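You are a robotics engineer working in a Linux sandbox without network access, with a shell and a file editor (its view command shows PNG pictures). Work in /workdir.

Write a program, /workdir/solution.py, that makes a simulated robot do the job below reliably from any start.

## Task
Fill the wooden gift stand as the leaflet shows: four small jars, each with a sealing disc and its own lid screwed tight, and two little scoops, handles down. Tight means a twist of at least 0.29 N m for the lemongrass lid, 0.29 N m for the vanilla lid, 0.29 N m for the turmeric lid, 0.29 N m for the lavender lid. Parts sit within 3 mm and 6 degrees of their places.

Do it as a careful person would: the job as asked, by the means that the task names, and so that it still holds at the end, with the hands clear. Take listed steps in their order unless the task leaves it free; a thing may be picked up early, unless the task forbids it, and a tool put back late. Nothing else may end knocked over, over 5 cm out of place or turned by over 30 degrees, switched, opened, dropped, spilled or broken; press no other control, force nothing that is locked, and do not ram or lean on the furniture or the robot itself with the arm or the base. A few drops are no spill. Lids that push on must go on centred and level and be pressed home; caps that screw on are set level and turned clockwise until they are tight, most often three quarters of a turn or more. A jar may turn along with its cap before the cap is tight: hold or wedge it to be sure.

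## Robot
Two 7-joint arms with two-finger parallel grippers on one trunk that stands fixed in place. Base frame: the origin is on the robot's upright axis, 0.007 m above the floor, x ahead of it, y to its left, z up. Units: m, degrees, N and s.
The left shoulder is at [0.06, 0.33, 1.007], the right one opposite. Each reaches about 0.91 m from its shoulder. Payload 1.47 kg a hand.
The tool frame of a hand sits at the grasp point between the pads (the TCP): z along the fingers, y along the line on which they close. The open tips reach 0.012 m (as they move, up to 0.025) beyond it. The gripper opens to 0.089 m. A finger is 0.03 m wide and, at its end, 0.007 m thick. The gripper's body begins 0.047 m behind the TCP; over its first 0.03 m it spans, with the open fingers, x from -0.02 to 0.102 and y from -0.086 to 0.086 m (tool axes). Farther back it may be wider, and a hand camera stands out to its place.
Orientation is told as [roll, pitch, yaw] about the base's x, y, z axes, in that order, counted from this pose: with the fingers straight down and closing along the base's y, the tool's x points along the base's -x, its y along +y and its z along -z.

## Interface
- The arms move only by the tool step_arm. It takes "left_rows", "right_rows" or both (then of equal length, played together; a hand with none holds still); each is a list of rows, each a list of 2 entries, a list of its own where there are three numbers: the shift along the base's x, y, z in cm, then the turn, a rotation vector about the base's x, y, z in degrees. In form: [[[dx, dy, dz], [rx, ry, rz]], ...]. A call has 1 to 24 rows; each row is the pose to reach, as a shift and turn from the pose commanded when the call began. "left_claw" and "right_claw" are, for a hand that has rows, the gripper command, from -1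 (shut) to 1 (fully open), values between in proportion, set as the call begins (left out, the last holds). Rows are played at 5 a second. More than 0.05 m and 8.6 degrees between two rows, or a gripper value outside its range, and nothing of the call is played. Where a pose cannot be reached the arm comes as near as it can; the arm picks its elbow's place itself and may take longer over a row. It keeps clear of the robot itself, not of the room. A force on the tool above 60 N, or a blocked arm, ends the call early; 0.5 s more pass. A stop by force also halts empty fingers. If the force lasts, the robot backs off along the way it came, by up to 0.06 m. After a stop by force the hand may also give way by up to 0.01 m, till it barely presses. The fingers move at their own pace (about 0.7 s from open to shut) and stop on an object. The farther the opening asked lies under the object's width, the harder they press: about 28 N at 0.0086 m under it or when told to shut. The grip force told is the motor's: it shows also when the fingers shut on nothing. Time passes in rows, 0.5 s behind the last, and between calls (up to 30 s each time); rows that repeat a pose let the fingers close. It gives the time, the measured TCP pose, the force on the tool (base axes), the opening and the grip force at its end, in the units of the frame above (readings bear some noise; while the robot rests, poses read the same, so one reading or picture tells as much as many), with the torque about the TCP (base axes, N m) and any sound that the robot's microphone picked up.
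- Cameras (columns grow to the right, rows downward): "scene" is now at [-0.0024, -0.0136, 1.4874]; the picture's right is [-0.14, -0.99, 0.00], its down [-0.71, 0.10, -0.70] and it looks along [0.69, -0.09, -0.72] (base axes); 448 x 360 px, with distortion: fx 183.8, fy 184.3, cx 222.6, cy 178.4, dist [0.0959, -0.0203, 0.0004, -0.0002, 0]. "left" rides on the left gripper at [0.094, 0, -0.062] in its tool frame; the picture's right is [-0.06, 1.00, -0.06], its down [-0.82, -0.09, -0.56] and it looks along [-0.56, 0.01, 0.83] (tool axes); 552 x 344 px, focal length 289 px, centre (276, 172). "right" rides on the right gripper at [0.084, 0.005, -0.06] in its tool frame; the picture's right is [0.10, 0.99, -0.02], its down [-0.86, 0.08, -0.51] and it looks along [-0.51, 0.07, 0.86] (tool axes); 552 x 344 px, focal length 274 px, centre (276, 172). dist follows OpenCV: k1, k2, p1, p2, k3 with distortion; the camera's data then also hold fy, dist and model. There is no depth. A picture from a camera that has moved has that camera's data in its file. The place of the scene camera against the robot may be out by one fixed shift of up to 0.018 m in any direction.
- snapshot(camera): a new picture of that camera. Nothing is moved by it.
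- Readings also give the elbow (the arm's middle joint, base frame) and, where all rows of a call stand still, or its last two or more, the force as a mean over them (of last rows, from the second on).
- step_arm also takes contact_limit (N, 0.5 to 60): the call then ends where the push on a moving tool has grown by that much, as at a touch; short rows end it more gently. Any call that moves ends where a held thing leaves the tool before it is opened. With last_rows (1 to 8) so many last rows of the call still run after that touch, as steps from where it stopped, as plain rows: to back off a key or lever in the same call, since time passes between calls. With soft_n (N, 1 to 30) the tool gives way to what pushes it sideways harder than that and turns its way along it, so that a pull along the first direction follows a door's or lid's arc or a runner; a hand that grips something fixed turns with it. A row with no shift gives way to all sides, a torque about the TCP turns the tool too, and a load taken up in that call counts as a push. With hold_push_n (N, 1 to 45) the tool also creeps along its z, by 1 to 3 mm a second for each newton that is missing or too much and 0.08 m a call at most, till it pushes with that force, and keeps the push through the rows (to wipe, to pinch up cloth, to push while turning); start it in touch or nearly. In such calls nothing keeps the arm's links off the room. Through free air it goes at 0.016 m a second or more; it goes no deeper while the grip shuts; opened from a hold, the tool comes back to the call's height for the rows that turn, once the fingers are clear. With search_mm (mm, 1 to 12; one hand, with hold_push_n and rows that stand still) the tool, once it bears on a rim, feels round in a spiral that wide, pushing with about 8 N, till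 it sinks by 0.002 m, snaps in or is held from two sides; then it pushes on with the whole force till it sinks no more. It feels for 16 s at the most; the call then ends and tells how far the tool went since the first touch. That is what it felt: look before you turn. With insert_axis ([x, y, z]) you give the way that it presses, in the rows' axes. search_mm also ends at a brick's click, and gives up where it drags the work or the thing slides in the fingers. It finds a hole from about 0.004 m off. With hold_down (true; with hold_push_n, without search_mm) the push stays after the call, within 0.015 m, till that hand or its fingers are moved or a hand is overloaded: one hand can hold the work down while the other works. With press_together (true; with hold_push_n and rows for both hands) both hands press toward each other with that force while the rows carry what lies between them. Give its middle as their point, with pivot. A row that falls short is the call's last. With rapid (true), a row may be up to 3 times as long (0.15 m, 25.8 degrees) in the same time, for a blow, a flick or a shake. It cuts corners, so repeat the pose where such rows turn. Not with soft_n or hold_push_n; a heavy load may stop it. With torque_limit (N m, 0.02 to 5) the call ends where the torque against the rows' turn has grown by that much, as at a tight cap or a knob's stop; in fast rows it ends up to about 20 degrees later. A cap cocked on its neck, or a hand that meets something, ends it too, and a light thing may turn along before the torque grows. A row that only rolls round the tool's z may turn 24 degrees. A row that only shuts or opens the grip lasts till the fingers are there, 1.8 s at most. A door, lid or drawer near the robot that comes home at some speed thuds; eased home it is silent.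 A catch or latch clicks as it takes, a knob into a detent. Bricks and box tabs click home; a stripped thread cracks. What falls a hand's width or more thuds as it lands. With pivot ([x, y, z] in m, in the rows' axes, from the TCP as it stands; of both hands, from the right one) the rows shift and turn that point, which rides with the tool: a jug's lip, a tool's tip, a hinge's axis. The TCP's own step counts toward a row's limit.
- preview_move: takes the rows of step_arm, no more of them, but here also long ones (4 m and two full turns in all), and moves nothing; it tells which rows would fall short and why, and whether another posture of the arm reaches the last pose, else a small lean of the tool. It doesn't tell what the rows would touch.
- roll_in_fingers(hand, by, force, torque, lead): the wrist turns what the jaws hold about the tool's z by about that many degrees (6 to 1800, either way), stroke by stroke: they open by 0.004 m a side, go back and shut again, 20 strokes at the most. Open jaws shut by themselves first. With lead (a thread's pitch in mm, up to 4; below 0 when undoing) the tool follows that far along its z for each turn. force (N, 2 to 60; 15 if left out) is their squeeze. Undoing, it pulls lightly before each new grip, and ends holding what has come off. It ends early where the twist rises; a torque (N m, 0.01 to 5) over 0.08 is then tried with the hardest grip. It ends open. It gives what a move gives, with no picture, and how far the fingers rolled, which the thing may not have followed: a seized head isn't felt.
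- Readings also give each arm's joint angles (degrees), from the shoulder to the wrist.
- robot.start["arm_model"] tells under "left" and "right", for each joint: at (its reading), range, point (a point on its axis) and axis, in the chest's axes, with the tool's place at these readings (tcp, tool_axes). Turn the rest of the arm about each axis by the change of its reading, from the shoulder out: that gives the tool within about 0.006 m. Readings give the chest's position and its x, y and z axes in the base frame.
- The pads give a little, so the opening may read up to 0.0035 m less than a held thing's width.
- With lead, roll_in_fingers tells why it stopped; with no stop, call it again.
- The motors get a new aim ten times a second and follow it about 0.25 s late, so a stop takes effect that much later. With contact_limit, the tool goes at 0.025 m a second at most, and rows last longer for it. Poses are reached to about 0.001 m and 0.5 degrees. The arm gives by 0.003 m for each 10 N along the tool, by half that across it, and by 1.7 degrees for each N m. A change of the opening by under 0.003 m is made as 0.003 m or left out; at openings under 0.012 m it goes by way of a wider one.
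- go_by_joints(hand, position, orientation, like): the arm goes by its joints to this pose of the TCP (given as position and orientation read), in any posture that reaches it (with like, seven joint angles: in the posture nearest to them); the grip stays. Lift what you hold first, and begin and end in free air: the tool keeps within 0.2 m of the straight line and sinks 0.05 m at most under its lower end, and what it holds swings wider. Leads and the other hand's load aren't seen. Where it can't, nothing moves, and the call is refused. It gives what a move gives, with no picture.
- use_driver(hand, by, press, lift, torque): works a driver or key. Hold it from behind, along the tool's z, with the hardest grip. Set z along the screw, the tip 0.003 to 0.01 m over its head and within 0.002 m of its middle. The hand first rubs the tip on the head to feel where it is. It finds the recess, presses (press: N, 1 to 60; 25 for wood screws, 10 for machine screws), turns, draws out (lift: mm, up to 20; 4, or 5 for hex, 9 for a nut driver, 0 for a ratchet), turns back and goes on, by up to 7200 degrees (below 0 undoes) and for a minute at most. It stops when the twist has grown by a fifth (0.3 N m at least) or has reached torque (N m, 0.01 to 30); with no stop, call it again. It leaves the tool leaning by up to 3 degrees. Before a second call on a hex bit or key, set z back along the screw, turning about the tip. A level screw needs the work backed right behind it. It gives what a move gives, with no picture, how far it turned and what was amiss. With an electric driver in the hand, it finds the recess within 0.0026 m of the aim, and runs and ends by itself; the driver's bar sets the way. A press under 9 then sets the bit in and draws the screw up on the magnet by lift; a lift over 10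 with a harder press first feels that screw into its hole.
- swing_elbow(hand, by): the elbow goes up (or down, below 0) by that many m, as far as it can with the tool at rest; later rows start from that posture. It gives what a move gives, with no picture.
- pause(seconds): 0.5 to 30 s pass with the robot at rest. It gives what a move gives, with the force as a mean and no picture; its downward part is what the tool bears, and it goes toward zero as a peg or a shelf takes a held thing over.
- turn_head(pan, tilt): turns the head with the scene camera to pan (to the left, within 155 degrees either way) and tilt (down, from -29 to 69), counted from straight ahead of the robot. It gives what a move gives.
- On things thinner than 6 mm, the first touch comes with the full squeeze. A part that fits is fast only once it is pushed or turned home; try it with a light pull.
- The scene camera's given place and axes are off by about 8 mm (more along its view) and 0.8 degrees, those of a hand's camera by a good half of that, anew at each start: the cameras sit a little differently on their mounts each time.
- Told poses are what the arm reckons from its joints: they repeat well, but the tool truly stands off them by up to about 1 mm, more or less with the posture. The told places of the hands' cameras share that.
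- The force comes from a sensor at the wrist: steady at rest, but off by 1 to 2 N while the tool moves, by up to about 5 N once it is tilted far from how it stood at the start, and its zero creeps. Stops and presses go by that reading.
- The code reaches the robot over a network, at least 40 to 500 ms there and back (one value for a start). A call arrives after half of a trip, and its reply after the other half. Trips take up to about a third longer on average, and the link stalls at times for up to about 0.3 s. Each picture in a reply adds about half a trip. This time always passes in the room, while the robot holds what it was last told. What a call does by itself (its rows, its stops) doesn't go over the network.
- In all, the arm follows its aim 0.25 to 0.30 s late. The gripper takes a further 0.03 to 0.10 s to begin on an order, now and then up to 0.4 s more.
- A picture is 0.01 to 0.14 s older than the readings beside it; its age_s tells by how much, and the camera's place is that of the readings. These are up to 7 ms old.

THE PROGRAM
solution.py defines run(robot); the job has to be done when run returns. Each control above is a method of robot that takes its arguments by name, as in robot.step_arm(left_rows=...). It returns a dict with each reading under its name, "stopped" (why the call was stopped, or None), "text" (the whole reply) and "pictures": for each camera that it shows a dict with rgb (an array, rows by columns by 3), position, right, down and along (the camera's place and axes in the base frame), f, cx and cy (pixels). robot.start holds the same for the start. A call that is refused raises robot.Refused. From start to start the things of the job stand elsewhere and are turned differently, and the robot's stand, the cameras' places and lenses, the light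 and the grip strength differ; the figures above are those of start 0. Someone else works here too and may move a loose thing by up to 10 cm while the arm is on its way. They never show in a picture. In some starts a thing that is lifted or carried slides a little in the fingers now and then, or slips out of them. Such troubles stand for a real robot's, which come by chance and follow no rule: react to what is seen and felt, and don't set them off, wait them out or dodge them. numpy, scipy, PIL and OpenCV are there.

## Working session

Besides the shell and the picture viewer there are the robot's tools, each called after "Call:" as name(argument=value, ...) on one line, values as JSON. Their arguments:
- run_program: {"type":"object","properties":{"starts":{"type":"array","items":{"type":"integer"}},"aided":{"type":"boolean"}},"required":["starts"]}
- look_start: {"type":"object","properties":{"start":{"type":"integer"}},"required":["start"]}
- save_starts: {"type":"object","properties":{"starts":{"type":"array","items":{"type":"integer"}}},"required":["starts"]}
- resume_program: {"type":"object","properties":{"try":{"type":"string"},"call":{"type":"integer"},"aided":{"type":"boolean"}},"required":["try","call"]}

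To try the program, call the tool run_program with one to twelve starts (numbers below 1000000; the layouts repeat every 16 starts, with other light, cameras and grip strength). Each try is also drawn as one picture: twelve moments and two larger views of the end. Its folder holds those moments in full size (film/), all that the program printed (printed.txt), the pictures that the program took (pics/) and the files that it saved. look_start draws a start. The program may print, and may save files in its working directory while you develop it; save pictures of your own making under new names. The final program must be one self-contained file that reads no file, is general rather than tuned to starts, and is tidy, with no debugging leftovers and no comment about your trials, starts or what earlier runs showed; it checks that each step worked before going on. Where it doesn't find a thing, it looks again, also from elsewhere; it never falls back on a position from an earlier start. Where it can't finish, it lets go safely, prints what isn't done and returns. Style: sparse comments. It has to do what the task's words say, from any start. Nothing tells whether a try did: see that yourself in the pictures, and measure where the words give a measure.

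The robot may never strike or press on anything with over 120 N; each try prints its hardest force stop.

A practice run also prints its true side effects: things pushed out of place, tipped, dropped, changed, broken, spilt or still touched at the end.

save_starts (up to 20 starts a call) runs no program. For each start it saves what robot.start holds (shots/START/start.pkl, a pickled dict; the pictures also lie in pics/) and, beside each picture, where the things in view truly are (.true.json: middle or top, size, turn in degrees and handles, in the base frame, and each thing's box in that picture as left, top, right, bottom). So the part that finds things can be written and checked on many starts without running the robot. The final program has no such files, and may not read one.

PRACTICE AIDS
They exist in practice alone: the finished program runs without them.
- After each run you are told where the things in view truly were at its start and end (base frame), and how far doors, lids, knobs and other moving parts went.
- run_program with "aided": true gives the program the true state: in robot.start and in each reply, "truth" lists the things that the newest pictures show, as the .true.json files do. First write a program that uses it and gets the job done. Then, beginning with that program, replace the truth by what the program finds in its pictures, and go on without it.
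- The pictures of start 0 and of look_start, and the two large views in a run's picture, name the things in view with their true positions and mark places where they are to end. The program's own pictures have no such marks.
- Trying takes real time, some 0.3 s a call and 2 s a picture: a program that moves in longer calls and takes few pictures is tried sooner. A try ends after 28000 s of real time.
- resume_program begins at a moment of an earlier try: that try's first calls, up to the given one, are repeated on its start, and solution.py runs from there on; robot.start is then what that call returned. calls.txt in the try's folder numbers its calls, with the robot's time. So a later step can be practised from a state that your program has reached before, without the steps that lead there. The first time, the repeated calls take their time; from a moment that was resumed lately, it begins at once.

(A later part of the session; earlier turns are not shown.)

```bash
cd /workdir && cat src/d_room.py src/e_job.py; cat dev/hooks.py
```

```text
@dataclass(frozen=True)
class Grasp:
    """A way to take a round part, in whatever place it is."""
    arm: Arm
    yaw: float
    tilt: float
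    setback: float = 0.0

    def on(self, part):
        corner, touch = GRASP_HEIGHTS[part.kind]
        p, R = grasp_pose(corner * UP - self.setback * heading(self.yaw), self.yaw, self.tilt,
                          2 * RADIUS[part.kind], touch)
        lean = align(UP, part.axis)
        return part.foot + lean @ p, lean @ R

    def over(self, part):
        return raised(self.on(part), HEIGHT[part.kind] - GRASP_HEIGHTS[part.kind][0] + 0.018)

    def viewing(self, part):
        """The pose that shows the part from nearly straight above, past anything in the fingers."""
        R = attitude(self.yaw, self.tilt)
        sight = attitude(self.yaw, max(self.tilt - 24, 0))[:, 2]
        return part.top - 0.15 * sight - R @ self.arm.eye, R


class Room:
    """What is known of the worktop, and how the hands get about above it."""

    def __init__(self, arms):
        self.arms, self.stand, self.leaflet, self.loose = arms, None, None, []

    def other(self, arm):
        return next(other for other in self.arms.values() if other is not arm)

    def clearance(self, arm, pose, opening, spare=None, laden=False):
        """The least room about an arm; what stands at the point spare does not count."""
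        wrist, elbow, strain = arm.posture(pose)
        if not np.isfinite(strain):
            return -1.0
        hand = hand_points(round(1000 * opening))
        points = np.r_[pose[0] + hand[:, :3] @ pose[1].T, np.linspace(wrist, elbow, 6)]
        girth = np.r_[hand[:, 3], [0.065] * 6]
        if laden and arm.load:
            load = arm.held(pose)
            points = np.r_[points, load.foot + RADIUS[load.kind] * spokes(load.axis, 24), [load.foot]]
            girth = np.r_[girth, np.zeros(25)]
        if not self.stand:
            return float((points[:, 2] - girth).min()) - WORKTOP_GUESS - 0.1
        ahead, _, height = (points - self.stand.at(0, 0, -STAND_HEIGHT)).T
        boards = height + np.where(girth > 0, -2, 1) * BOARD_HEIGHT
        things_behind = np.minimum(np.maximum(0.17 - ahead, height - 0.075), np.maximum(0.29 - ahead, height - 0.2))
        distances = [boards, things_behind, self.stand.distance(points) + 0.004]
        distances += [part.distance(points) for part in self.loose + self.stand.parts()
                      if gap(part.foot, pose[0]) < 0.4 and (spare is None or gap(part.foot, spare) > 0.012)]
        if self.leaflet:
            distances.append(self.leaflet.distance(points))
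        return float((np.min(distances, 0) - girth).min())

    def cost(self, arm, pose, opening, spare=None):
        room = self.clearance(arm, pose, opening, spare)
        return arm.strain(pose) + crowding(room) if room > 0.001 else np.inf

    def burden(self, grasp, part):
        arm, opening = grasp.arm, OPENING[part.kind]
        burden = ((grasp.yaw - arm.bearing_of(part.foot)) / 70) ** 2 + ((grasp.tilt - 20) / 20) ** 2
        for pose in (grasp.on(part), grasp.over(part), grasp.viewing(part)):
            if np.isfinite(burden):
                burden += self.cost(arm, pose, opening, part.foot)
        return burden + 100 * grasp.setback

    def grasps(self, arm, part, tilt, setback=0.0):
        """The burden of each way to face a part."""
        yaws = 10 * (round(arm.bearing_of(part.foot) / 10) + np.arange(-11, 12))
        return {grasp: self.burden(grasp, part) for grasp in (Grasp(arm, yaw, tilt, setback) for yaw in yaws)}

    def plan(self, part, seat):
        """The grasps for taking a part and for putting it home."""
        best, least = None, np.inf
        for arm in sorted(self.arms.values(), key=lambda arm: gap(arm.shoulder, part.foot)):
            for tilt, setback in product(range(15, 51, 5), (0.0, 0.006) if part.kind == "scoop" else (0.0,)):
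                takes, puts = self.grasps(arm, part, tilt, setback), self.grasps(arm, seat, tilt, setback)
                if part.kind == "lid":
                    puts = {g: puts[g] + sum(min(puts.get(replace(g, yaw=g.yaw - by), 5), 5) for by in (20, 40, 60))
                            for g in puts}
                take, put = min(takes, key=takes.get), min(puts, key=puts.get)
                if takes[take] + puts[put] < least:
                    best, least = (take, put), takes[take] + puts[put]
            if least < 8:
                break
        if not best:
            raise Trouble(f"no hand can get at the {part.kind}")
        note("plan", part.kind, part.flavour, best[0].arm.side, best[0].tilt, best[0].yaw, best[1].yaw, best[0].setback, round(least, 1), "clear", round(1000 * self.clearance(best[0].arm, best[0].on(part), OPENING[part.kind], part.foot), 1))  #DBG
        return (*best, least)

    def routes(self, arm, goal):
        start = arm.aim
        yield [goal]
        for lift in (0.0, 0.015, 0.03, 0.05, 0.08, 0.12):
            level = max(start[0][2], goal[0][2]) + lift
            yield [raised(pose, level - pose[0][2]) for pose in (start, goal)] + [goal]
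        middle = self.stand.centre if self.stand else goal[0]
        for lift, back in product((0.0, 0.04, 0.1), (0.08, 0.16)):
            level = max(start[0][2], goal[0][2], middle[2] + 0.12) + lift
            hub = flat(middle - back * heading(arm.bearing_of(middle))) + level * UP
            turning = [(hub, R) for R in (start[1], attitude(arm.bearing_of(hub), 15), goal[1])]
            for way in (turning[1:2], turning):
                yield [raised(start, lift), *way, raised(goal, lift), goal]

    def travel(self, arm, goal, opening=None):
        """Takes a hand to a pose by the first way that is clear."""
        openings = {arm.opening, opening or arm.opening}

        def room(pose):
            return min(self.clearance(arm, pose, width, laden=True) for width in openings)

        enough, best, most = min(0.012, room(arm.aim) - 0.001, room(goal) - 0.001), None, -0.5
        for route in self.routes(arm, goal):
            least = min(map(room, path(arm.aim, route, 0.01)))
            if least > most:
                best, most = route, least
            if least >= enough:
                break
        if most < enough: note("tight route", most, enough)  #DBG
        if not best or most < min(enough, 0.003):
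            raise Trouble("there is no clear way for the hand")
        stopped = arm.move(*best, step=0.025 if arm.load else 0.04, opening=opening)
        if stopped:
            raise Trouble(f"the hand was stopped on its way: {stopped}")
        if np.linalg.norm(arm.pose[0] - goal[0]) > 0.004:
            arm.rebase()
            raise Trouble("the hand fell short of its goal")

    def park(self, arm):
        if np.linalg.norm(arm.pose[0] - arm.rest[0]) > 0.01:
            self.travel(arm, arm.rest)

    def look_at(self, arm, point, distance, yaw, tilt, spin=0.0):
        """A view of point from about this direction, or None if the arm cannot get there."""
        def pose(veer, lean, more):
            R = attitude(yaw + veer, lean, spin)
            return point - R @ (arm.eye + (distance + more) * arm.gaze), R

        costs = {(veer, lean, more): self.cost(arm, pose(veer, lean, more), FULL_OPENING)
                 + (veer / 20) ** 2 + ((lean - tilt) / 10) ** 2 + 20 * more
                 for veer, lean, more in product(range(-40, 41, 20), range(0, 61, 4), (0, 0.08))}
        choice = min(costs, key=costs.get)
        if not np.isfinite(costs[choice]):
            return None
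        self.park(self.other(arm))
        self.travel(arm, pose(*choice))
        if not arm.load and arm.opening < 0.05:
            arm.grip(FULL_OPENING)
        return arm.look()


def crowding(room):
    return (max(0.010 - room, 0) / 0.002) ** 2 + (max(0.025 - room, 0) / 0.025) ** 2


class Job:
    def __init__(self, robot):
        readings = dict(robot.start)
        self.arms = {side: Arm(robot, readings, side) for side in SIDES}
        self.room = Room(self.arms)
        self.palettes = {"jar": dict(SCRUBS), "lid": dict(PAINTS)}
        self.ready, self.tight = set(), set()

    @property
    def stand(self):
        return self.room.stand

    # Getting to know the worktop

    def get_ready(self):
        for arm in self.arms.values():
            p, R = arm.pose
            p, unwound = np.r_[p[:2], max(p[2], arm.rest[0][2])], arm.unwound()
            if arm.move((p, R), (p, unwound), arm.rest, opening=FULL_OPENING):
                raise Trouble("a hand was stopped on its way to rest")

    def find_stand(self):
        arm = self.arms["right"]
        known = self.stand or Stand(UP * (WORKTOP_GUESS + STAND_HEIGHT), -90.0)
        for x, y in ((0.6, -0.02), (0.6, -0.22), (0.6, 0.15), (0.5, -0.1), (0.7, -0.1), (0.55, -0.4)):
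            guess = replace(known, centre=np.array([x, y, known.centre[2]]))
            view = self.room.look_at(arm, guess.centre, 0.42, 10, 30)
            found = view and spot_stand(view, guess, 0.36, known.yaw + np.arange(-90, 90, 2))
            if found:
                self.room.stand = found
                return
        raise Trouble("the stand is nowhere to be seen")

    def set_up_camera(self, arm):
        facing = arm.bearing_of(self.stand.centre)
        views = [self.room.look_at(arm, self.stand.centre, distance, facing + veer, tilt, spin)
                 for distance, veer, tilt, spin in SETUP_VIEWS]
        views = [view for view in views if view]
        arm.camera_fix, self.room.stand = calibrate(views, self.stand)
        EXTRA[arm.side] = arm.camera_fix; EXTRA["stand"] = (self.stand.centre, self.stand.yaw)  #DBG
        arm.cast = arm.cast + shade(Part("disc", self.stand.centre), views, 0, 0, 0.015) - WOOD
        EXTRA[arm.side + "cast"] = arm.cast; note("stand", true_err("stand", self.stand.centre))  #DBG
        dots = [shade(self.stand.seat("jar", site), views, 0, 0, 0.015) for site in POCKETS]
        self.stand.sites = {name: POCKETS[i] for i, name in name_tints(dots, PAINTS).items()}

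    def find_leaflet(self):
        arm, views = self.arms["left"], []
        near = self.stand.at(0, 0, -STAND_HEIGHT) + [-0.08, 0.42, 0]
        for back, aside, tilt in ((0.19, -0.02, 45), (0.07, -0.02, 35), (0.12, -0.12, 35), (0.12, 0.1, 35)):
            place = np.r_[near[:2] + [-back, aside], arm.rest[0][2]]
            lean = min(range(0, 50, 5), key=lambda t: arm.strain((place, attitude(0, t))) + abs(t - tilt) / 10)
            self.room.travel(arm, (place, attitude(0, lean)))
            views.append(arm.look())
            self.room.leaflet = spot_leaflet(views[-2:], near) if len(views) > 1 else None
            if self.room.leaflet:
                note("leaflet", self.room.leaflet)  #DBG
                return
        raise Trouble("the leaflet's easel is nowhere to be seen")

    def set_up(self):
        self.get_ready()
        self.find_stand()
        for side in ("right", "left"):
            if side not in self.ready:
                self.set_up_camera(self.arms[side])
                self.ready.add(side)
        self.room.park(self.arms["left"])
        self.find_leaflet()
        for side in ("right", "left"):
            self.survey(side)

    def wanted(self, kind):
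        """The flavours, or for scoops the holes, that still lack a part of this kind."""
        sites = dict(enumerate(HOLES)) if kind == "scoop" else self.stand.sites
        return [name for name, site in sites.items() if (kind, site) not in self.stand.filled]

    def survey(self, side):
        """Finds the loose parts beside the stand, looking farther afield while any is missing."""
        arm, kinds = self.arms[side], SUPPLIES[side]
        outward = 1 if side == "left" else -1
        found = {kind: [] for kind in kinds}
        for ahead, aside in SURVEY_SPOTS:
            centre = self.stand.at(0, 0, -STAND_HEIGHT) + [ahead, outward * aside, 0]
            views = [self.room.look_at(arm, centre + [x, outward * y, 0.03], 0.3, 0, tilt)
                     for x, y, tilt in ((-0.02, 0.04, 38), (0.03, 0, 28), (-0.03, -0.05, 30))]
            views = [view for view in views if view]
            for kind in kinds if len(views) > 1 else ():
                found[kind] += [part for part in spot(kind, views, centre, 0.26)
                                if self.stand.distance(part.at(0.002)) > 0.002
                                and all(gap(part.foot, known.foot) > 1.6 * RADIUS[kind] for known in found[kind])]
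            if all(len(found[kind]) >= len(self.wanted(kind)) for kind in kinds):
                break
        self.room.loose = [part for part in self.room.loose if part.kind not in kinds]
        for kind, parts in found.items():
            wanted = self.wanted(kind)
            if len(parts) != len(wanted): note("COUNT", kind, len(parts), len(wanted))  #DBG
            parts = sorted(parts, key=lambda part: -part.support)[:len(wanted)]
            if kind in self.palettes:
                palette = self.palettes[kind]
                for i, name in name_tints([p.tint for p in parts], {n: palette[n] for n in wanted}).items():
                    parts[i].flavour = name
                if len(parts) == len(FLAVOURS):
                    palette.update({part.flavour: part.tint for part in parts})
            for p in parts: note("survey", kind, p.flavour, p.support, true_err(kind, p.foot))  #DBG
            self.room.loose += parts

    def track_stand(self, view):
        """Brings the stand's place up to date; tells whether it was where it was thought to be."""
        stand, support = refine_stand([view], self.stand, 0.004)
        note("track", support, np.round(1000 * (stand.centre - self.stand.centre), 1), round(stand.yaw - self.stand.yaw, 1), true_err("stand", stand.centre))  #DBG
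        if support > 0.6:
            self.room.stand = stand
            return True
        arm, known = view.arm, self.stand
        for ahead, aside in ((0, 0), (0, 0.08), (0, -0.08), (0.06, 0), (-0.06, 0)):
            view = self.room.look_at(arm, known.centre + [ahead - 0.04, aside, 0], 0.33, 0, 30)
            found = view and spot_stand(view, known, 0.27, known.yaw + np.arange(-60, 61, 1.5), 0.45)
            if found:
                stand, support = refine_stand([view], found, 0.004)
                note("refound", support, true_err("stand", stand.centre))  #DBG
                if support > 0.6:
                    self.room.stand = stand
                    return False
        raise Trouble("the stand is no longer to be seen")

    # Taking and putting

    def measure(self, part, views):
        """A loose part, fitted closely and set on the surface that bears it."""
        levels = self.stand.table + np.array([0, BOARD_HEIGHT, STAND_HEIGHT])
        if part.kind in ("disc", "lid"):
            free = refine(part, views, lean=8)
            level = levels[abs(levels - free.foot[2]).argmin()]
            if angle(free.axis, UP) > 4 or abs(level - free.foot[2]) > 0.0025:
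                return free
            part, levels = free, [level]
        tries = [search(replace(part, foot=np.r_[part.foot[:2], level], axis=UP), views, 0.004) for level in levels]
        return max((refine(guess, views, 0.0015, height=0) for guess in tries), key=lambda part: part.support)

    def sight_load(self, arm):
        """A view in which the place of the load in the fingers has been checked."""
        view, load = arm.look(), arm.held()
        seen = refine(load, [view], 0.002, height=0.002, lean=3)
        note("load", load.kind, seen.support, np.round(1000 * (seen.foot - load.foot), 1), round(angle(seen.axis, load.axis), 1), true_err(load.kind, load.foot))  #DBG
        if abs(arm.opening - 2 * RADIUS[load.kind]) > 0.005 or seen.support < 0.3:
            raise Trouble(f"the {load.kind} is not in the fingers as it should be")
        view.hide(np.concatenate([end + RADIUS[load.kind] * spokes(load.axis) for end in (load.foot, load.top)]))
        return view

    def take(self, part, grasp):
        arm, kind = grasp.arm, part.kind
        self.room.park(self.room.other(arm))
        self.room.travel(arm, grasp.viewing(part), OPENING[kind])
        views = [arm.look()]
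        near = refine(search(part, views, 0.005), views, 0.002, height=0, lean=4 * (kind in ("disc", "lid")))
        if near.support < 0.5:
            note("near", near.support, true_err(kind, near.foot))  #DBG
            raise Trouble(f"the {kind} is no longer where it was")
        self.room.travel(arm, grasp.over(replace(near, axis=UP)))
        views.append(arm.look())
        exact = self.measure(near, views)
        note("take", kind, near.support, exact.support, round(angle(exact.axis, UP), 1), true_err(kind, exact.foot))  #DBG
        if exact.support < 0.55:
            raise Trouble(f"the {kind} does not lie still")
        arm.move(grasp.over(exact))
        if arm.move(grasp.on(exact), step=0.005, contact_limit=4):
            raise Trouble(f"the fingers met something beside the {kind}")
        arm.grip(SQUEEZE[kind])
        p, R = arm.pose
        arm.hold(replace(exact, foot=exact.foot - R[:, 1] * ((exact.foot - p) @ R[:, 1])))
        self.room.loose.remove(part)
        if abs(arm.opening - 2 * RADIUS[kind]) > 0.004:
            raise Trouble(f"the fingers did not close on the {kind}")
        arm.move(raised(arm.aim, 0.02), step=0.005)

    def aim_at(self, grasp, kind, site):
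        """Looks at a site past the load, and returns where the load's foot belongs."""
        arm = grasp.arm
        for _ in range(3):
            base = {"disc": "jar", "lid": "disc"}.get(kind)
            under = self.stand.seat(base, site) if base else Part("disc", self.stand.at(*site))
            poses = [raised(grasp.viewing(under), lift) for lift in np.arange(0, 0.1, 0.005)]
            self.room.travel(arm, max(poses, key=lambda pose: min(
                self.room.clearance(arm, pose, arm.opening, laden=True), 0.012)))
            view = self.sight_load(arm)
            if self.track_stand(view):
                break
        else:
            raise Trouble("the stand does not stay in place")
        foot = self.stand.seat(kind, site).foot
        if base:
            under = refine(self.stand.seat(base, site), [view], 0.0015, height=0)
            note("under", under.support, np.round(1000 * (under.foot - foot), 1), true_err("jar", under.foot))  #DBG
            if under.support < 0.5:
                raise Trouble(f"the {base} is not in its place")
            foot[:2] = under.foot[:2]
        return foot

    def lower(self, arm, foot, R, entry):
        """Sets the load down on foot, feeling round for the way in while it stands on a rim."""
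        for shift in PECKS:
            home = arm.bringing(foot + shift, R)
            arm.move(raised(home, entry + 0.002), step=0.01)
            arm.move(raised(home, -0.003), step=0.002, contact_limit=3)
            short = arm.held().foot[2] - foot[2]
            note("lower", np.round(1000 * shift[:2], 1), round(1000 * short, 1), true_err(arm.load.kind, arm.held().foot))  #DBG
            if short < entry / 2:
                return
            arm.move(raised(arm.aim, 0.003))
        raise Trouble(f"the {arm.load.kind} did not go home")

    def let_go(self, grasp):
        arm, part = grasp.arm, grasp.arm.held()
        arm.grip(OPENING[part.kind])
        arm.load = None
        arm.move(raised(arm.aim, grasp.over(part)[0][2] - arm.aim[0][2]), step=0.008)

    def inspect(self, grasp, kind, site):
        """The part in a site as two views show it, and how far it is from home."""
        arm = grasp.arm
        views = [arm.look()]
        self.room.travel(arm, grasp.viewing(self.stand.seat(kind, site)))
        views.append(arm.look())
        self.track_stand(views[1])
        seat = self.stand.seat(kind, site)
        rough = search(seat, views, 0.003, (-0.002, 0, 0.002, 0.004), range(0, 360, 15) if kind == "scoop" else [0])
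        part = refine(rough, views, 0.002, lean=0 if kind == "jar" else 5)
        note("inspect", kind, part.support, np.round(1000 * (part.foot - seat.foot), 1), round(angle(part.axis, UP), 1), true_err(kind, part.foot))  #DBG
        return part

    def put(self, grasp, site):
        arm, kind = grasp.arm, grasp.arm.load.kind
        foot, R = self.aim_at(grasp, kind, site), attitude(grasp.yaw, grasp.tilt)
        rest, entry = LANDING[kind]
        self.room.travel(arm, arm.bringing(foot + (rest + entry + 0.01) * UP, R))
        self.sight_load(arm)
        self.lower(arm, foot + rest * UP, R, entry)
        self.stand.filled.add((kind, site))
        if kind == "lid":
            grasp = self.screw_down(grasp, site)
        self.let_go(grasp)
        self.inspect(grasp, kind, site)

    def fit_part(self, kind, site, flavour):
        parts = [p for p in self.room.loose if p.kind == kind and p.flavour in (flavour, "")]
        if not parts:
            raise Trouble(f"no {flavour} {kind} was found")
        part = min(parts, key=lambda part: gap(part.foot, self.stand.centre))
        take, put, _ = self.room.plan(part, self.stand.seat(kind, site))
        self.take(part, take)
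        self.put(put, site)

    # Screwing

    def screw_down(self, grasp, site):
        """Runs the held lid down its thread, pressing so that the pocket brakes the jar."""
        arm, lid = grasp.arm, replace(grasp.arm.held(), axis=UP)
        burdens = self.room.grasps(arm, lid, grasp.tilt)
        limit = max(burdens[grasp], 6)
        first = last = grasp.yaw
        while first - last < 90 and burdens.get(replace(grasp, yaw=last - 10), np.inf) <= limit:
            last -= 10
        while first - last < 90 and burdens.get(replace(grasp, yaw=first + 10), np.inf) <= limit:
            first += 10
        if first == last:
            raise Trouble("there is no room to turn the lid")
        turned, stroke = 0, grasp.yaw - last
        while True:
            if stroke:
                arm.play(arc(arm.aim, lid.foot, -stroke, 7), hold_push_n=10, insert_axis=[0, 0, -1])
                arm.rebase()
            turned += stroke
            note("stroke", turned, round(1000 * (arm.held().foot[2] - lid.foot[2]), 1), true_err("lid", lid.foot))  #DBG
            if turned >= THREAD_TURN + 30:
                return replace(grasp, yaw=last)
            arm.grip(OPENING["lid"])
            sunk = replace(lid, foot=lid.at(-LANDING["lid"][0] * min(turned / THREAD_TURN, 1)))
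            stroke = min(first - last, THREAD_TURN + 40 - turned)
            pose = replace(grasp, yaw=last).on(sunk)
            arm.play([pose] + arc(pose, lid.foot, stroke, 7))
            arm.grip(SQUEEZE["lid"])
            arm.hold(sunk)

    def work(self):
        self.set_up()
        for kind in ("jar", "disc", "lid"):
            for flavour in FLAVOURS:
                self.fit_part(kind, self.stand.sites[flavour], flavour)
        for site in HOLES[::-1]:
            self.fit_part("scoop", site, "")
        for arm in self.arms.values():
            self.room.park(arm)


def run(robot):
    Job(robot).work()


# ---------------------------------------------------------------- development only
import pickle, time, traceback
np.set_printoptions(precision=4, suppress=True, linewidth=200)
_LOG = open('log.txt', 'w'); _CALLS = open('mycalls.txt', 'w'); _W = None; EXTRA = {}
def note(*a):
    s = ' '.join(f'{x:.4f}' if isinstance(x, (float, np.floating)) else str(x) for x in a)
    for f in (_LOG, _CALLS): f.write(f'[{_W.n if _W else 0}] {s}\n'); f.flush()
class _Wrap:
    def __init__(s, r):
        s.r = r; s.Refused = r.Refused; s.start = dict(r.start); s.truth = s.start.pop('truth', None) or []; s.n = 0; s.state = {k: v for k, v in s.start.items() if k != 'pictures'}; s.pics = []
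        s.known = {}
        for t in s.truth: s.known[t['name']] = t
    def __getattr__(s, name):
        f = getattr(s.r, name)
        def g(**kw):
            o = f(**kw); s.n += 1
            t = o.pop('truth', None)
            if t:
                s.truth = t
                for x in t: s.known[x['name']] = x
            s.state.update({k: v for k, v in o.items() if k not in ('pictures', 'text')})
            if name == 'snapshot':
                p = o['pictures'][kw['camera']]
                s.pics.append(dict(n=s.n, side=kw['camera'], state=dict(s.state), truth=s.truth, pic=dict(p, rgb=cv2.imencode('.png', p['rgb'])[1])))
                _CALLS.write(f'{s.n} snap {kw["camera"]} #{len(s.pics)-1}\n')
            elif name != 'preview_move':
                h = kw.get('hand') or ('left' if 'left_rows' in kw else 'right'); l = s.state
                near = min(s.truth, key=lambda x: np.linalg.norm(np.array(x['centre']) - l[h + '_position'] + [0, 0, .02]), default=None)
                tr = f"{near['name'][-10:]} {near['centre']} y{near['yaw']:.0f} t{near['tilt']}" if near and np.linalg.norm(np.array(near['centre']) - l[h + '_position']) < .08 else ''
                opts = {k: (len(v) if k.endswith('rows') else np.round(v, 3).tolist()) for k, v in kw.items() if k not in ('hand', 'pivot', 'insert_axis')}
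                snd = [x for x in o['text'].split('\n') if not x.startswith(('left', 'right', 'chest', 'head', 'clock', 'stopped'))]
                _CALLS.write(f"{s.n} {l['clock']} {h[0]} {'' if name == 'step_arm' else name} {list(opts.values())} {l[h+'_position']} {l[h+'_orientation']} F{l[h+'_contact_force']} T{l[h+'_wrist_torque'][2]} w{l[h+'_grip_width']}/{l[h+'_gripper_force']} q{[round(q) for q in l[h+'_joint angles']]} {tr} {(o['stopped'] or '')[11:90]} {snd or ''}\n")
                if snd: note('SOUND', snd)
                if o['stopped'] and 'as much as was asked' not in o['stopped']: note('STOP', o['stopped'][:110])
            _CALLS.flush()
            return o
        return g
def true_err(name, foot):
    c = [x for x in (_W.truth if _W else []) if x['name'].endswith(name) and not x['name'].startswith(('glass', 'shea', 'flour'))]
    if not c: return ''
    x = min(c, key=lambda x: gap(x['centre'], foot))
    return f"ERR {np.round(1000*(np.array(foot)-[*x['centre'][:2], x['foot_top_z'][name=='stand']]),1)} tilt {x['tilt']} {x['name']}"
_run = run
def run(robot):
    global _W
    _W = _Wrap(robot); t = time.time()
    try: (globals().get('dev_run') or _run)(_W)
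    except Exception: note('CRASH', traceback.format_exc()); raise
    finally:
        note('END real', round(time.time() - t), 'cpu', round(time.process_time()), 'pics', len(_W.pics))
        pickle.dump(dict(start={k: v for k, v in _W.start.items() if k != 'pictures'}, pics=_W.pics, known=_W.known, extra=globals().get('EXTRA')), open('data.pkl', 'wb'))
```

```bash
cd /workdir && for s in 0 10; do echo "== $s"; grep -v '^ ' runs/014_start$s/log.txt | cut -c1-170 | tail -32; done; cat dev/off.py dev/tile.py
```

```text
== 0
[47] survey lid lavender 0.8955 ERR [ 0.3 -0.8  1. ] tilt 0 lavender lid
[54] survey jar turmeric 0.8474 ERR [ 0.2 -0.1 -2.3] tilt 0 small turmeric jar
[54] survey jar lavender 0.8351 ERR [-0.1 -0.3  0.4] tilt 0 small lavender jar
[54] survey jar lemongrass 0.8314 ERR [-0.3 -1.1 -0.9] tilt 0 small lemongrass jar
[54] survey jar vanilla 0.8182 ERR [-0.8 -0.2  0. ] tilt 0 small vanilla jar
[54] survey scoop  0.9606 ERR [-0.9 -0.2  0.5] tilt 0 little wooden scoop
[54] survey scoop  0.8653 ERR [-0.9  0.1  0.4] tilt 0 little wooden scoop
[54] plan jar lemongrass left 35 40 0 0.0000 3.5000 clear 9.0000
[58] take jar 0.9167 0.6840 0.0000 ERR [-0.4 -1.3 -0.4] tilt 0 small lemongrass jar
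[64] load jar 0.3681 [-0.1  0.1 -2. ] 0.2000 ERR [ 0.1  0.4 -0. ] tilt 0 small lemongrass jar
[64] track 0.9863 [-0.2  0.   0. ] 0.0000 ERR [-0.5  0.1 -0.4] tilt 0 gift stand
[66] load jar 0.3264 [ 5.4 -0.2  3.9] 6.1000 ERR [-0.4  0.5 -0.4] tilt 0 small lemongrass jar
[68] lower [0. 0.] -0.1000 ERR [-0.4  0.  -0.5] tilt 0 small lemongrass jar
[73] track 0.9345 [0.4 0.3 0. ] 0.1000 ERR [-0.1  0.4 -0.4] tilt 0 gift stand
[73] inspect jar 0.7292 [ 0.1 -0.7  0.1] 0.0000 ERR [-0.   0.2 -0.3] tilt 0 small lemongrass jar
[73] plan jar vanilla left 20 -30 -50 0.0000 0.3000 clear 26.7000
[77] take jar 0.8889 0.5868 0.0000 ERR [-1.1  0.1 -0.4] tilt 0 small vanilla jar
[83] load jar 0.3125 [ 4.1 -0.3  3.1] 3.9000 ERR [-0.4  0.8 -0.4] tilt 0 small vanilla jar
[83] track 0.9812 [-0.4 -0.2  0. ] -0.1000 ERR [-0.5  0.2 -0.4] tilt 0 gift stand
[85] load jar 0.3125 [-1.4 -0.5  1.7] 3.7000 ERR [-0.2  0.9  0.1] tilt 0 small vanilla jar
[87] lower [0. 0.] 0.1000 ERR [-0.3  0.1 -0.3] tilt 0 small vanilla jar
[92] track 0.9854 [ 0.  -0.2  0. ] -0.1000 ERR [-0.5 -0.  -0.4] tilt 0 gift stand
[92] inspect jar 0.6285 [-0.3 -0.1  1.5] 0.0000 ERR [-0.4 -0.2  1.1] tilt 0 small vanilla jar
[92] plan jar turmeric left 20 -40 -40 0.0000 0.7000 clear 13.4000
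[96] take jar 0.6944 0.7361 0.0000 ERR [-0.1  0.5 -0.4] tilt 0 small turmeric jar
[102] load jar 0.3611 [-4.5 -1.9 -0.4] 6.5000 ERR [-0.1 -0.1 -0.6] tilt 0 small turmeric jar
[102] track 0.9806 [-0.2 -0.2  0. ] 0.1000 ERR [-0.6 -0.2 -0.4] tilt 0 gift stand
[104] load jar 0.2986 [-0.5 -3.8  2.1] 4.5000 ERR [-0.2  0.5 -0.1] tilt 0 small turmeric jar
[104] CRASH Traceback (most recent call last):
<run_path>.Trouble: the jar is not in the fingers as it should be

[104] END real 135 cpu 16 pics 39
== 10
[35] calib 69 [-0.0015 -0.0007  0.0093  0.1301  0.1291 -0.1981  0.0005 -0.0006  0.0004  0.1637] 0.1115
[35] stand ERR [ 1.1 -0.2  0.5] tilt 0 gift stand
[40] leaflet Leaflet(corner=array([0.5881, 0.2738, 0.8975]), yaw=np.float64(-6.0))
[47] survey disc  0.9838 ERR [ 0.2  0.3 -0.4] tilt 0 sealing disc
[47] survey disc  0.9824 ERR [-0.6 -0.1 -0.5] tilt 0 sealing disc
[47] survey disc  0.9173 ERR [-0.4 -0.2 -0.7] tilt 0 sealing disc
[47] survey disc  0.8445 ERR [-0.4  0.4 -0.8] tilt 0 sealing disc
[47] survey lid vanilla 0.9793 ERR [ 0.1  0.4 -0.9] tilt 0 vanilla lid
[47] survey lid turmeric 0.9609 ERR [-0.1  1.   3.9] tilt 9 turmeric lid
[47] survey lid lemongrass 0.9514 ERR [-0.2  0.6 -0.2] tilt 0 lemongrass lid
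[47] survey lid lavender 0.8742 ERR [ 0.3 -0.5 -0.3] tilt 0 lavender lid
[54] survey jar turmeric 0.8120 ERR [ 0.1  0.9 -1.1] tilt 0 small turmeric jar
[54] survey jar lemongrass 0.8071 ERR [ 0.8 -0.2 -0. ] tilt 0 small lemongrass jar
[54] survey jar vanilla 0.7127 ERR [ 0.5 -0.2  1.5] tilt 0 small vanilla jar
[54] survey jar lavender 0.7118 ERR [-0.4  0.5 -0.4] tilt 0 small lavender jar
[54] survey scoop  0.9417 ERR [1.2 0.8 1.5] tilt 0 little wooden scoop
[54] survey scoop  0.8831 ERR [0.8 1.1 0.5] tilt 0 little wooden scoop
[54] plan jar lemongrass left 30 -60 -30 0.0000 1.3000 clear 13.3000
[58] take jar 0.7847 0.6875 0.0000 ERR [ 0.1 -0.4  0.5] tilt 0 small lemongrass jar
[64] load jar 0.3333 [ 0.1 -1.7 -1.7] 4.0000 ERR [-0.3 -0.9  0.6] tilt 0 small lemongrass jar
[64] track 0.9668 [-0.2 -0.1  0. ] 0.0000 ERR [ 1.  -0.3  0.5] tilt 0 gift stand
[66] load jar 0.3403 [-1.6 -2.8  0.9] 4.0000 ERR [-0.1 -0.3  1.9] tilt 0 small lemongrass jar
[68] lower [0. 0.] 1.0000 ERR [ 0.6 -0.3  1.5] tilt 0 small lemongrass jar
[73] track 0.9639 [0.2 0.  0. ] -0.0000 ERR [ 1.1 -0.3  0.5] tilt 0 gift stand
[73] inspect jar 0.7674 [ 0.9  0.5 -0.5] 0.0000 ERR [ 0.9  0.1 -0. ] tilt 0 small lemongrass jar
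[73] plan jar vanilla left 40 30 -50 0.0000 4.9000 clear 12.8000
[77] take jar 0.8750 0.7083 0.0000 ERR [0.3 0.4 0.5] tilt 0 small vanilla jar
[83] load jar 0.2917 [-0.3  0.1 -1.3] 0.6000 ERR [-0.3 -0.4  0. ] tilt 1 small vanilla jar
[83] CRASH Traceback (most recent call last):
<run_path>.Trouble: the jar is not in the fingers as it should be

[83] END real 126 cpu 14 pics 32
import pickle,sys,glob,importlib,numpy as np,cv2
sys.path.insert(0,'/workdir/dev')
from lib import *
import lib
np.set_printoptions(precision=4,suppress=True,linewidth=200)
class FakeRobot:
    def __init__(s,start): s.start=start
class Data:
        s.path=path; d=s.d=pickle.load(open(path+'/data.pkl','rb')); s.extra=d['extra'] or {}; s.tags=s.extra.get('tags')
        if 'stand' in s.extra: s.stand=Stand(*s.extra['stand'])
        s.truth=d['pics'][0]['truth']; s.known=d['known']
    def view(s,i):
        p=s.d['pics'][i]; a=Arm(FakeRobot(dict(s.d['start'],pictures={p['side']:p['pic']})),dict(p['state']),p['side']); a.camera_fix=s.extra.get(p['side'],np.zeros(6))
        v=View(a,dict(p['pic'],rgb=cv2.imdecode(p['pic']['rgb'],1))); v.i=i; v.n=p['n']; v.truth=p['truth']; return v
    def views(s,pref): return [s.view(i) for i,t in enumerate(s.tags) if t.startswith(pref)]
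    def things(s,key): return [x for x in s.truth if key(x['name'])]
def foot(x): return np.array([*x['centre'][:2],x['foot_top_z'][0]])
def img(v): return np.ascontiguousarray(np.clip(v.rgb,0,255).astype(np.uint8)[...,::-1])
def tile(ims,cols,out,sc=1):
    ims=[cv2.resize(i,None,fx=sc,fy=sc,interpolation=cv2.INTER_CUBIC if sc>1 else cv2.INTER_AREA) for i in ims]
    H=max(i.shape[0] for i in ims);W=max(i.shape[1] for i in ims)
    ims=[np.pad(i,((0,H-i.shape[0]),(0,W-i.shape[1]),(0,0))) for i in ims]
    while len(ims)%cols: ims.append(ims[0]*0)
    cv2.imwrite(out,np.vstack([np.hstack(ims[i:i+cols]) for i in range(0,len(ims),cols)]))
def crop(v,point,half,size,im=None):
    c=v.project(point); r=half*v.focal/np.linalg.norm(point-v.place); k=size/2/r
    M=np.array([[k,0,size/2-k*c[0]],[0,k,size/2-k*c[1]]])
    out=cv2.warpAffine(img(v) if im is None else im,M,(size,size),flags=cv2.INTER_CUBIC)
    return out,(lambda P: (v.project(P)@M[:,:2].T+M[:,2]))
def draw(im,pts,col,closed=True): cv2.polylines(im,[np.round(pts*16).astype(np.int32)],closed,col,1,cv2.LINE_AA,4)
RUNS=['runs/011_start4']+[f'runs/012_start{s}' for s in (0,2,3,5,6,7,9,10,11,12,13,14)]
import sys,cv2,numpy as np
out,sc,cols=sys.argv[1],float(sys.argv[2]),int(sys.argv[3])
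ims=[]
for f in sys.argv[4:]:
    im=cv2.imread(f)
    if f.endswith('left.png') or f.endswith('right.png'): im=im[::-1,::-1]
    im=cv2.resize(np.ascontiguousarray(im),None,fx=sc,fy=sc,interpolation=cv2.INTER_CUBIC if sc>1 else cv2.INTER_AREA)
    cv2.putText(im,f.split('/')[-1][:-4],(3,12),0,0.45,(0,255,255)); ims.append(im)
H=max(i.shape[0] for i in ims);W=max(i.shape[1] for i in ims)
ims=[np.pad(i,((0,H-i.shape[0]),(0,W-i.shape[1]),(0,0))) for i in ims]
while len(ims)%cols: ims.append(ims[0]*0)
cv2.imwrite(out,np.vstack([np.hstack(ims[i:i+cols]) for i in range(0,len(ims),cols)]))
```

```bash
cd /workdir && for s in 6 4; do echo "== $s"; grep -v '^ ' runs/014_start$s/log.txt | cut -c1-150 | tail -n +22; done
```

```text
== 6
[58] take jar 0.9236 0.8229 0.0000 ERR [ 0.7  0.2 -1.2] tilt 0 small lemongrass jar
[64] load jar 0.3542 [ 2.  -2.9  2.3] 4.9000 ERR [ 0.9  0.6 16.3] tilt 0 small lemongrass jar
[64] track 0.9514 [-0.  -0.2  0. ] 0.1000 ERR [ 0.8  0.  -1.2] tilt 0 gift stand
[66] load jar 0.3264 [ 1.4 -3.5  3.8] 4.8000 ERR [ 2.1 -0.6 19. ] tilt 5 small lemongrass jar
[68] lower [0. 0.] 18.2000 ERR [ 1.6  0.1 18. ] tilt 3 small lemongrass jar
[71] lower [1.1 0. ] 17.5000 ERR [ 1.   0.7 17.4] tilt 1 small lemongrass jar
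[74] lower [0.6 1. ] 17.4000 ERR [ 0.9  1.  17.3] tilt 1 small lemongrass jar
[77] lower [-0.5  1. ] 17.3000 ERR [ 0.6  0.6 16.2] tilt 0 small lemongrass jar
[80] lower [-1.1  0. ] 17.2000 ERR [ 0.5  0.1 16. ] tilt 0 small lemongrass jar
[83] lower [-0.6 -1. ] 17.3000 ERR [ 0.5  1.3 17.1] tilt 1 small lemongrass jar
[86] lower [ 0.5 -1. ] 17.1000 ERR [ 0.3  0.4 15.9] tilt 0 small lemongrass jar
[89] lower [2.2 0. ] 17.0000 ERR [ 0.9  1.1 15.8] tilt 0 small lemongrass jar
[92] lower [1.8 1.3] 16.8000 ERR [ 0.8  0.6 15.6] tilt 0 small lemongrass jar
[95] lower [0.7 2.1] 17.1000 ERR [ 0.8  0.7 16. ] tilt 0 small lemongrass jar
[98] lower [-0.7  2.1] 16.6000 ERR [ 1.2  0.9 15.5] tilt 0 small lemongrass jar
[101] lower [-1.8  1.3] 16.9000 ERR [ 0.6  0.6 15.7] tilt 0 small lemongrass jar
[104] lower [-2.2  0. ] 16.9000 ERR [ 1.1  1.3 15.7] tilt 0 small lemongrass jar
[107] lower [-1.8 -1.3] 16.6000 ERR [ 1.2  0.7 15.4] tilt 0 small lemongrass jar
[110] lower [-0.7 -2.1] 16.8000 ERR [ 0.5  1.  15.6] tilt 0 small lemongrass jar
[113] lower [ 0.7 -2.1] 16.5000 ERR [ 1.1  0.3 15.4] tilt 0 small lemongrass jar
[116] lower [ 1.8 -1.3] 16.7000 ERR [ 0.8  0.4 15.6] tilt 0 small lemongrass jar
[117] CRASH Traceback (most recent call last):
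<run_path>.Trouble: the jar did not go home

[117] END real 158 cpu 14 pics 27
== 4
[58] take jar 0.6250 0.6806 0.0000 ERR [-0.7 -0.2  0. ] tilt 0 small lemongrass jar
[65] load jar 0.3542 [ 4.4 -5.   5. ] 8.4000 ERR [-0.1 -1.  -0.7] tilt 0 small lemongrass jar
[65] track 0.8272 [0.3 0.3 0. ] 0.0000 ERR [-0.7 -1.   0. ] tilt 0 gift stand
[67] load jar 0.3264 [ 3.6 -4.6  5.3] 7.6000 ERR [ 0.1 -1.6 -1. ] tilt 0 small lemongrass jar
[69] lower [0. 0.] -0.4000 ERR [-0.5 -1.1 -0.4] tilt 0 small lemongrass jar
[74] track 0.8959 [ 0.  -0.1  0. ] 0.1000 ERR [-0.7 -1.1  0. ] tilt 0 gift stand
[74] inspect jar 0.7361 [ 0.2  0.2 -1.4] 0.0000 ERR [-0.6 -0.8 -1.4] tilt 0 small lemongrass jar
[74] plan jar vanilla left 20 10 -30 0.0000 0.3000 clear 20.0000
[78] take jar 0.5764 0.6910 0.0000 ERR [ 0.2 -0.8  0. ] tilt 0 small vanilla jar
[84] load jar 0.4722 [-1.   0.9  0.7] 2.8000 ERR [-0.8 -1.  -0.1] tilt 0 small vanilla jar
[84] track 0.6341 [-0.1  0.4  0. ] 0.0000 ERR [-0.8 -0.7  0. ] tilt 0 gift stand
[86] load jar 0.4722 [-0.8  0.6  0.4] 2.6000 ERR [-0.2 -0.6 -0.3] tilt 0 small vanilla jar
[88] lower [0. 0.] -0.4000 ERR [-0.5 -0.8 -0.4] tilt 0 small vanilla jar
[93] track 0.7300 [ 0.4 -0.1  0. ] -0.0000 ERR [-0.4 -0.8  0. ] tilt 0 gift stand
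[93] inspect jar 0.6493 [-0.2  0.1 -0.9] 0.0000 ERR [-0.5 -0.6 -0.9] tilt 0 small vanilla jar
[93] plan jar turmeric left 45 70 20 0.0000 7.0000 clear 10.0000
[97] take jar 0.7222 0.6215 0.0000 ERR [ 0.6  0.2 -8. ] tilt 0 small turmeric jar
[103] load jar 0.4792 [-1.  -1.6  0.3] 3.0000 ERR [ 0.3  0.1 -8.4] tilt 0 small turmeric jar
[103] track 0.9694 [-0.3  0.1  0. ] -0.0000 ERR [-0.7 -0.7  0. ] tilt 0 gift stand
[105] load jar 0.4722 [ 0.2 -1.9  2.3] 2.5000 ERR [ 0.1  0.4 -7.9] tilt 0 small turmeric jar
[107] lower [0. 0.] -3.0000 ERR [ 0.5  0.3 -8. ] tilt 0 small turmeric jar
[112] track 0.9718 [-0.4  0.1  0. ] 0.0000 ERR [-1.1 -0.5  0. ] tilt 0 gift stand
[112] inspect jar 0.8194 [-0.4 -0.6 -0.7] 0.0000 ERR [-0.5 -0.2 -0.6] tilt 0 small turmeric jar
[112] plan jar lavender left 20 0 -30 0.0000 0.3000 clear 26.0000
[116] take jar 0.9861 0.7083 0.0000 ERR [-0.4 -1.2  0. ] tilt 0 small lavender jar
[122] load jar 0.3403 [ 5.8 -1.1  4. ] 6.1000 ERR [-0.7 -0.5 -1.1] tilt 0 small lavender jar
[122] track 0.9791 [ 0.3 -0.4  0. ] -0.1000 ERR [-0.8 -1.   0. ] tilt 0 gift stand
[124] load jar 0.4097 [5.  1.7 3.6] 6.6000 ERR [-0.8 -0.7 -0.4] tilt 0 small lavender jar
[126] lower [0. 0.] -0.1000 ERR [-0.4 -0.4 -0.1] tilt 0 small lavender jar
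[131] track 0.8724 [-0.1  0.   0. ] -0.0000 ERR [-0.9 -0.9  0. ] tilt 0 gift stand
[131] inspect jar 0.8194 [ 0.6 -0.4 -1.2] 0.0000 ERR [-0.3 -0.2 -1.2] tilt 0 small lavender jar
[131] plan disc  right 35 60 40 0.0000 2.2000 clear 9.2000
[136] take disc 1.0000 1.0000 0.0000 ERR [-0.4 -0.2  0. ] tilt 0 sealing disc
[139] STOP stopped in row 2 (right hand): the held thing left the tool; the commanded pose is now the measured one
[142] load disc 0.5833 [-1.6 -0.5 -0.9] 0.9000 ERR [1.4 0.4 1.1] tilt 1 sealing disc
[142] track 0.9421 [0.5 0.1 0. ] -0.1000 ERR [-0.4 -0.8  0. ] tilt 0 gift stand
[142] under 0.8333 [  0.1   0.8 -37.8] ERR [-0.3 -0.1  0. ] tilt 0 small lemongrass jar
[144] load disc 0.5000 [-0.4 -0.3  1.5] 13.5000 ERR [1.6 1.  1.4] tilt 1 sealing disc
[146] lower [0. 0.] -1.6000 ERR [ 0.9 -0.2  4.4] tilt 0 sealing disc
[151] track 0.8992 [0.2 0.3 0. ] 0.0000 ERR [-0.2 -0.5  0. ] tilt 0 gift stand
[151] inspect disc 0.8472 [-0.8  0.1  0.6] 1.6000 ERR [ 0.  -0.4  0.4] tilt 0 sealing disc
[151] plan disc  right 25 50 30 0.0000 0.9000 clear 9.5000
[155] take disc 1.0000 1.0000 0.0000 ERR [-0.3 -0.3  0. ] tilt 0 sealing disc
[161] load disc 0.6250 [-0.8 -0.1 -2.8] 2.0000 ERR [ 0.4 -0.1  2.5] tilt 0 sealing disc
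[161] track 0.9600 [ 0.  -0.4  0. ] -0.0000 ERR [-0.2 -0.8  0. ] tilt 0 gift stand
[161] under 0.8333 [  0.2   0.6 -37.8] ERR [-0.1 -0.3  0. ] tilt 0 small vanilla jar
[163] load disc 0.6528 [-0.2 -0.  -1.1] 1.2000 ERR [-0.2 -0.5  0.9] tilt 0 sealing disc
[165] lower [0. 0.] -2.2000 ERR [ 0.  -0.2  1.8] tilt 0 sealing disc
[170] track 0.9115 [-0.1 -0.2  0. ] -0.0000 ERR [-0.3 -1.   0. ] tilt 0 gift stand
[170] inspect disc 0.9722 [0.2 1.3 0.4] 1.2000 ERR [-0.2  0.2  0.3] tilt 0 sealing disc
[170] plan disc  right 30 -30 40 0.0000 1.8000 clear 8.5000
[174] take disc 1.0000 1.0000 0.0000 ERR [-0.4 -0.7  0. ] tilt 0 sealing disc
[180] load disc 0.6944 [-0.5 -0.1 -1.6] 1.7000 ERR [0.1 0.  1.4] tilt 0 sealing disc
[180] track 0.9091 [ 0.2 -0.1  0. ] 0.1000 ERR [-0.  -1.1  0. ] tilt 0 gift stand
[180] under 0.9653 [ -0.7  -0.2 -37.8] ERR [ 0.3 -0.3  0. ] tilt 0 small turmeric jar
[182] load disc 0.4861 [ 0.3  0.1 -1.1] 4.8000 ERR [0.1 0.2 2. ] tilt 0 sealing disc
[184] lower [0. 0.] -2.4000 ERR [-0.5 -0.3  3.6] tilt 5 sealing disc
[189] track 0.9333 [-0.3  0.   0. ] 0.0000 ERR [-0.3 -1.1  0. ] tilt 0 gift stand
[189] inspect disc 0.8611 [-0.1  0.1  0.8] 2.3000 ERR [-0.4 -0.1  0.6] tilt 0 sealing disc
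[189] plan disc  right 20 0 40 0.0000 0.1000 clear 19.7000
[193] take disc 1.0000 1.0000 0.0000 ERR [-0.4  0.1  0. ] tilt 0 sealing disc
[199] load disc 0.6389 [ 0.3  0.1 -0.7] 0.4000 ERR [-0.7 -0.5  0.9] tilt 0 sealing disc
[199] track 0.9780 [ 0.2 -0.   0. ] -0.0000 ERR [-0.1 -1.1  0. ] tilt 0 gift stand
[199] under 0.9792 [  0.2  -0.  -37.8] ERR [ 0.1 -0.1  0. ] tilt 0 small lavender jar
[201] load disc 0.5417 [-0.1 -0.  -0.8] 0.9000 ERR [ 0.1 -0.2  0.5] tilt 0 sealing disc
[203] lower [0. 0.] -2.5000 ERR [ 0.1 -0.9  1.5] tilt 0 sealing disc
[208] track 0.9902 [-0.2  0.2  0. ] -0.0000 ERR [-0.4 -0.9  0. ] tilt 0 gift stand
[208] inspect disc 0.9514 [ 0.1 -0.1  0.4] 1.1000 ERR [-0.3  0.1  0.2] tilt 0 sealing disc
[208] plan lid lemongrass left 20 -60 10 0.0000 1.3000 clear 15.4000
[213] take lid 0.9931 0.9792 0.0000 ERR [-0.8 -1.4  0. ] tilt 0 lemongrass lid
[219] load lid 0.7708 [ 0.4  0.3 -0.2] 0.4000 ERR [-0.3 -0.8  0.7] tilt 0 lemongrass lid
[219] track 0.7736 [-0.4 -0.   0. ] 0.1000 ERR [-0.8 -0.9  0. ] tilt 0 gift stand
[219] under 0.9167 [-0.5  0.   0.8] ERR [-0.4 -0.9 37.8] tilt 0 small lemongrass jar
[221] load lid 0.7500 [-0.1  0.2 -0.5] 0.8000 ERR [-0.6 -0.9  0.1] tilt 0 lemongrass lid
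[223] lower [0. 0.] 0.4000 ERR [-0.6 -1.  -0.3] tilt 0 lemongrass lid
[224] stroke 90 -0.7000 ERR [-1.6 -0.   0.7] tilt 0 lemongrass lid
[228] stroke 180 -1.9000 ERR [-1.6 -0.   1.7] tilt 0 lemongrass lid
[232] stroke 270 -3.1000 ERR [-0.6 -0.   2.7] tilt 0 lemongrass lid
[236] stroke 360 -3.8000 ERR [-1.6 -1.   2.7] tilt 0 lemongrass lid
[240] stroke 410 -4.7000 ERR [-0.6 -1.   3.7] tilt 0 lemongrass lid
[244] CRASH Traceback (most recent call last):
<run_path>.Trouble: the hand fell short of its goal

[244] END real 396 cpu 25 pics 76
```

```bash
cd /workdir && grep -E '^(5[5-9]|6[0-9]|7[0-2]) ' runs/014_start6/mycalls.txt | cut -c1-260; ls runs/014_start6/pics | tail -8; cat runs/014_start6/printed.txt | tail -20 | cut -c1-300
```

```text
55 96.7 l  [9, 0.506] [0.5546, 0.3647, 1.0094] [0.2, 30.2, -129.7] F[0.6, 0.2, 0.6] T0.03 w0.0668/0.1 q[-41, -12, 43, 127, -22, 45, 67]   
56 snap left #23
57 98.2 l  [3] [0.5887, 0.4102, 1.0041] [-0.2, 29.9, -130.0] F[0.3, 0.3, 0.3] T0.02 w0.0668/0.1 q[-44, -2, 42, 121, -30, 44, 66] ngrass jar [0.591, 0.414, 0.938] y-33 t0  
58 snap left #24
59 99.5 l  [2] [0.5887, 0.4102, 1.0043] [-0.2, 29.9, -130.0] F[0.3, 0.3, 0.5] T0.01 w0.0668/0.0 q[-44, -2, 42, 121, -30, 44, 66] ngrass jar [0.591, 0.414, 0.938] y-33 t0  
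60 102.3 l  [4, 11] [0.5886, 0.4104, 0.9585] [-0.2, 29.9, -130.0] F[0.3, -0.1, 0.5] T0.04 w0.0668/0.1 q[-44, 2, 41, 124, -38, 40, 74] ngrass jar [0.591, 0.414, 0.938] y-33 t0  
61 104.1 l  [2, -1.0] [0.5887, 0.4103, 0.9589] [-0.2, 29.9, -130.0] F[0.1, 0.0, 0.6] T0.04 w0.0536/27.3 q[-44, 2, 41, 124, -38, 40, 74] ngrass jar [0.592, 0.413, 0.938] y-33 t0  
62 106.4 l  [6] [0.5891, 0.4108, 0.9783] [-0.1, 29.9, -130.0] F[0.3, 0.2, -1.0] T0.02 w0.0504/27.4 q[-43, 0, 41, 123, -34, 41, 70] ngrass jar [0.592, 0.414, 0.94] y-32 t0  
63 112.1 l  [24] [0.642, 0.1601, 0.9863] [0.2, 30.3, 140.3] F[1.1, 1.1, 4.7] T-0.1 w0.0504/27.5 q[-25, 11, 40, 114, 12, 31, -35] ngrass jar [0.645, 0.156, 0.948] y-122 t0  
64 snap left #25
65 114.5 l  [4] [0.6862, 0.1265, 0.9801] [-0.2, 29.9, 140.0] F[0.8, 0.7, -1.2] T-0.07 w0.0504/27.6 q[-15, 22, 35, 102, 0, 32, -25] ngrass jar [0.688, 0.124, 0.942] y-122 t5  
66 snap left #26
67 115.8 l  [2] [0.6863, 0.1263, 0.9753] [-0.3, 30.2, 139.9] F[-0.9, 1.3, 3.5] T-0.08 w0.0504/27.4 q[-15, 22, 35, 102, 0, 31, -25] ngrass jar [0.689, 0.123, 0.937] y-121 t3  
68 116.8 l  [3, 10] [0.6867, 0.1262, 0.9751] [-0.2, 29.9, 140.0] F[0.6, 0.9, -0.1] T-0.07 w0.0504/27.9 q[-15, 22, 35, 102, 0, 32, -25] ngrass jar [0.689, 0.123, 0.937] y-121 t3 row 2 (left hand): the force on the tool changed by as much as was asked; the c 
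69 118.6 l  [2] [0.6868, 0.126, 0.9775] [-0.2, 29.9, 140.0] F[0.9, 0.6, -1.5] T-0.07 w0.0504/27.5 q[-15, 22, 35, 102, 0, 32, -25] ngrass jar [0.689, 0.123, 0.939] y-121 t3  
70 119.7 l  [2] [0.687, 0.1259, 0.9747] [-0.3, 30.3, 139.9] F[-0.5, 1.4, 3.6] T-0.08 w0.0504/27.8 q[-15, 22, 35, 102, 0, 31, -25] ngrass jar [0.69, 0.123, 0.936] y-121 t2  
71 120.8 l  [3, 10] [0.6877, 0.1259, 0.9744] [-0.4, 30.4, 139.9] F[0.5, 0.8, -0.2] T-0.06 w0.0504/27.3 q[-15, 22, 35, 102, 0, 31, -26] ngrass jar [0.691, 0.122, 0.936] y-121 t1 row 2 (left hand): the force on the tool changed by as much as was asked; the c 
72 121.8 l  [2] [0.6867, 0.1257, 0.9768] [0.1, 30.0, 140.1] F[0.8, 0.9, -1.2] T-0.08 w0.0504/27.9 q[-15, 22, 35, 102, 0, 32, -26] ngrass jar [0.69, 0.122, 0.939] y-121 t1  
071_left.json
071_left.png
073_left.json
073_left.png
081_left.json
081_left.png
083_left.json
083_left.png
  File "solution.py", line 1213, in run
    try: (globals().get('dev_run') or _run)(_W)
         ~~~~~~~~~~~~~~~~~~~~~~~~~~~~~~~~~~^^^^
  File "solution.py", line 1164, in run
    Job(robot).work()
    ~~~~~~~~~~~~~~~^^
  File "solution.py", line 1156, in work
    self.fit_part(kind, self.stand.sites[flavour], flavour)
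    ~~~~~~~~~~~~~^^^^^^^^^^^^^^^^^^^^^^^^^^^^^^^^^^^^^^^^^^
  File "solution.py", line 1119, in fit_part
    self.put(put, site)
    ~~~~~~~~^^^^^^^^^^^
  File "solution.py", line 1105, in put
    self.lower(arm, foot + rest * UP, R, entry)
    ~~~~~~~~~~^^^^^^^^^^^^^^^^^^^^^^^^^^^^^^^^^
  File "solution.py", line 1078, in lower
    raise Trouble(f"the {arm.load.kind} did not go home")
<run_path>.Trouble: the jar did not go home
```

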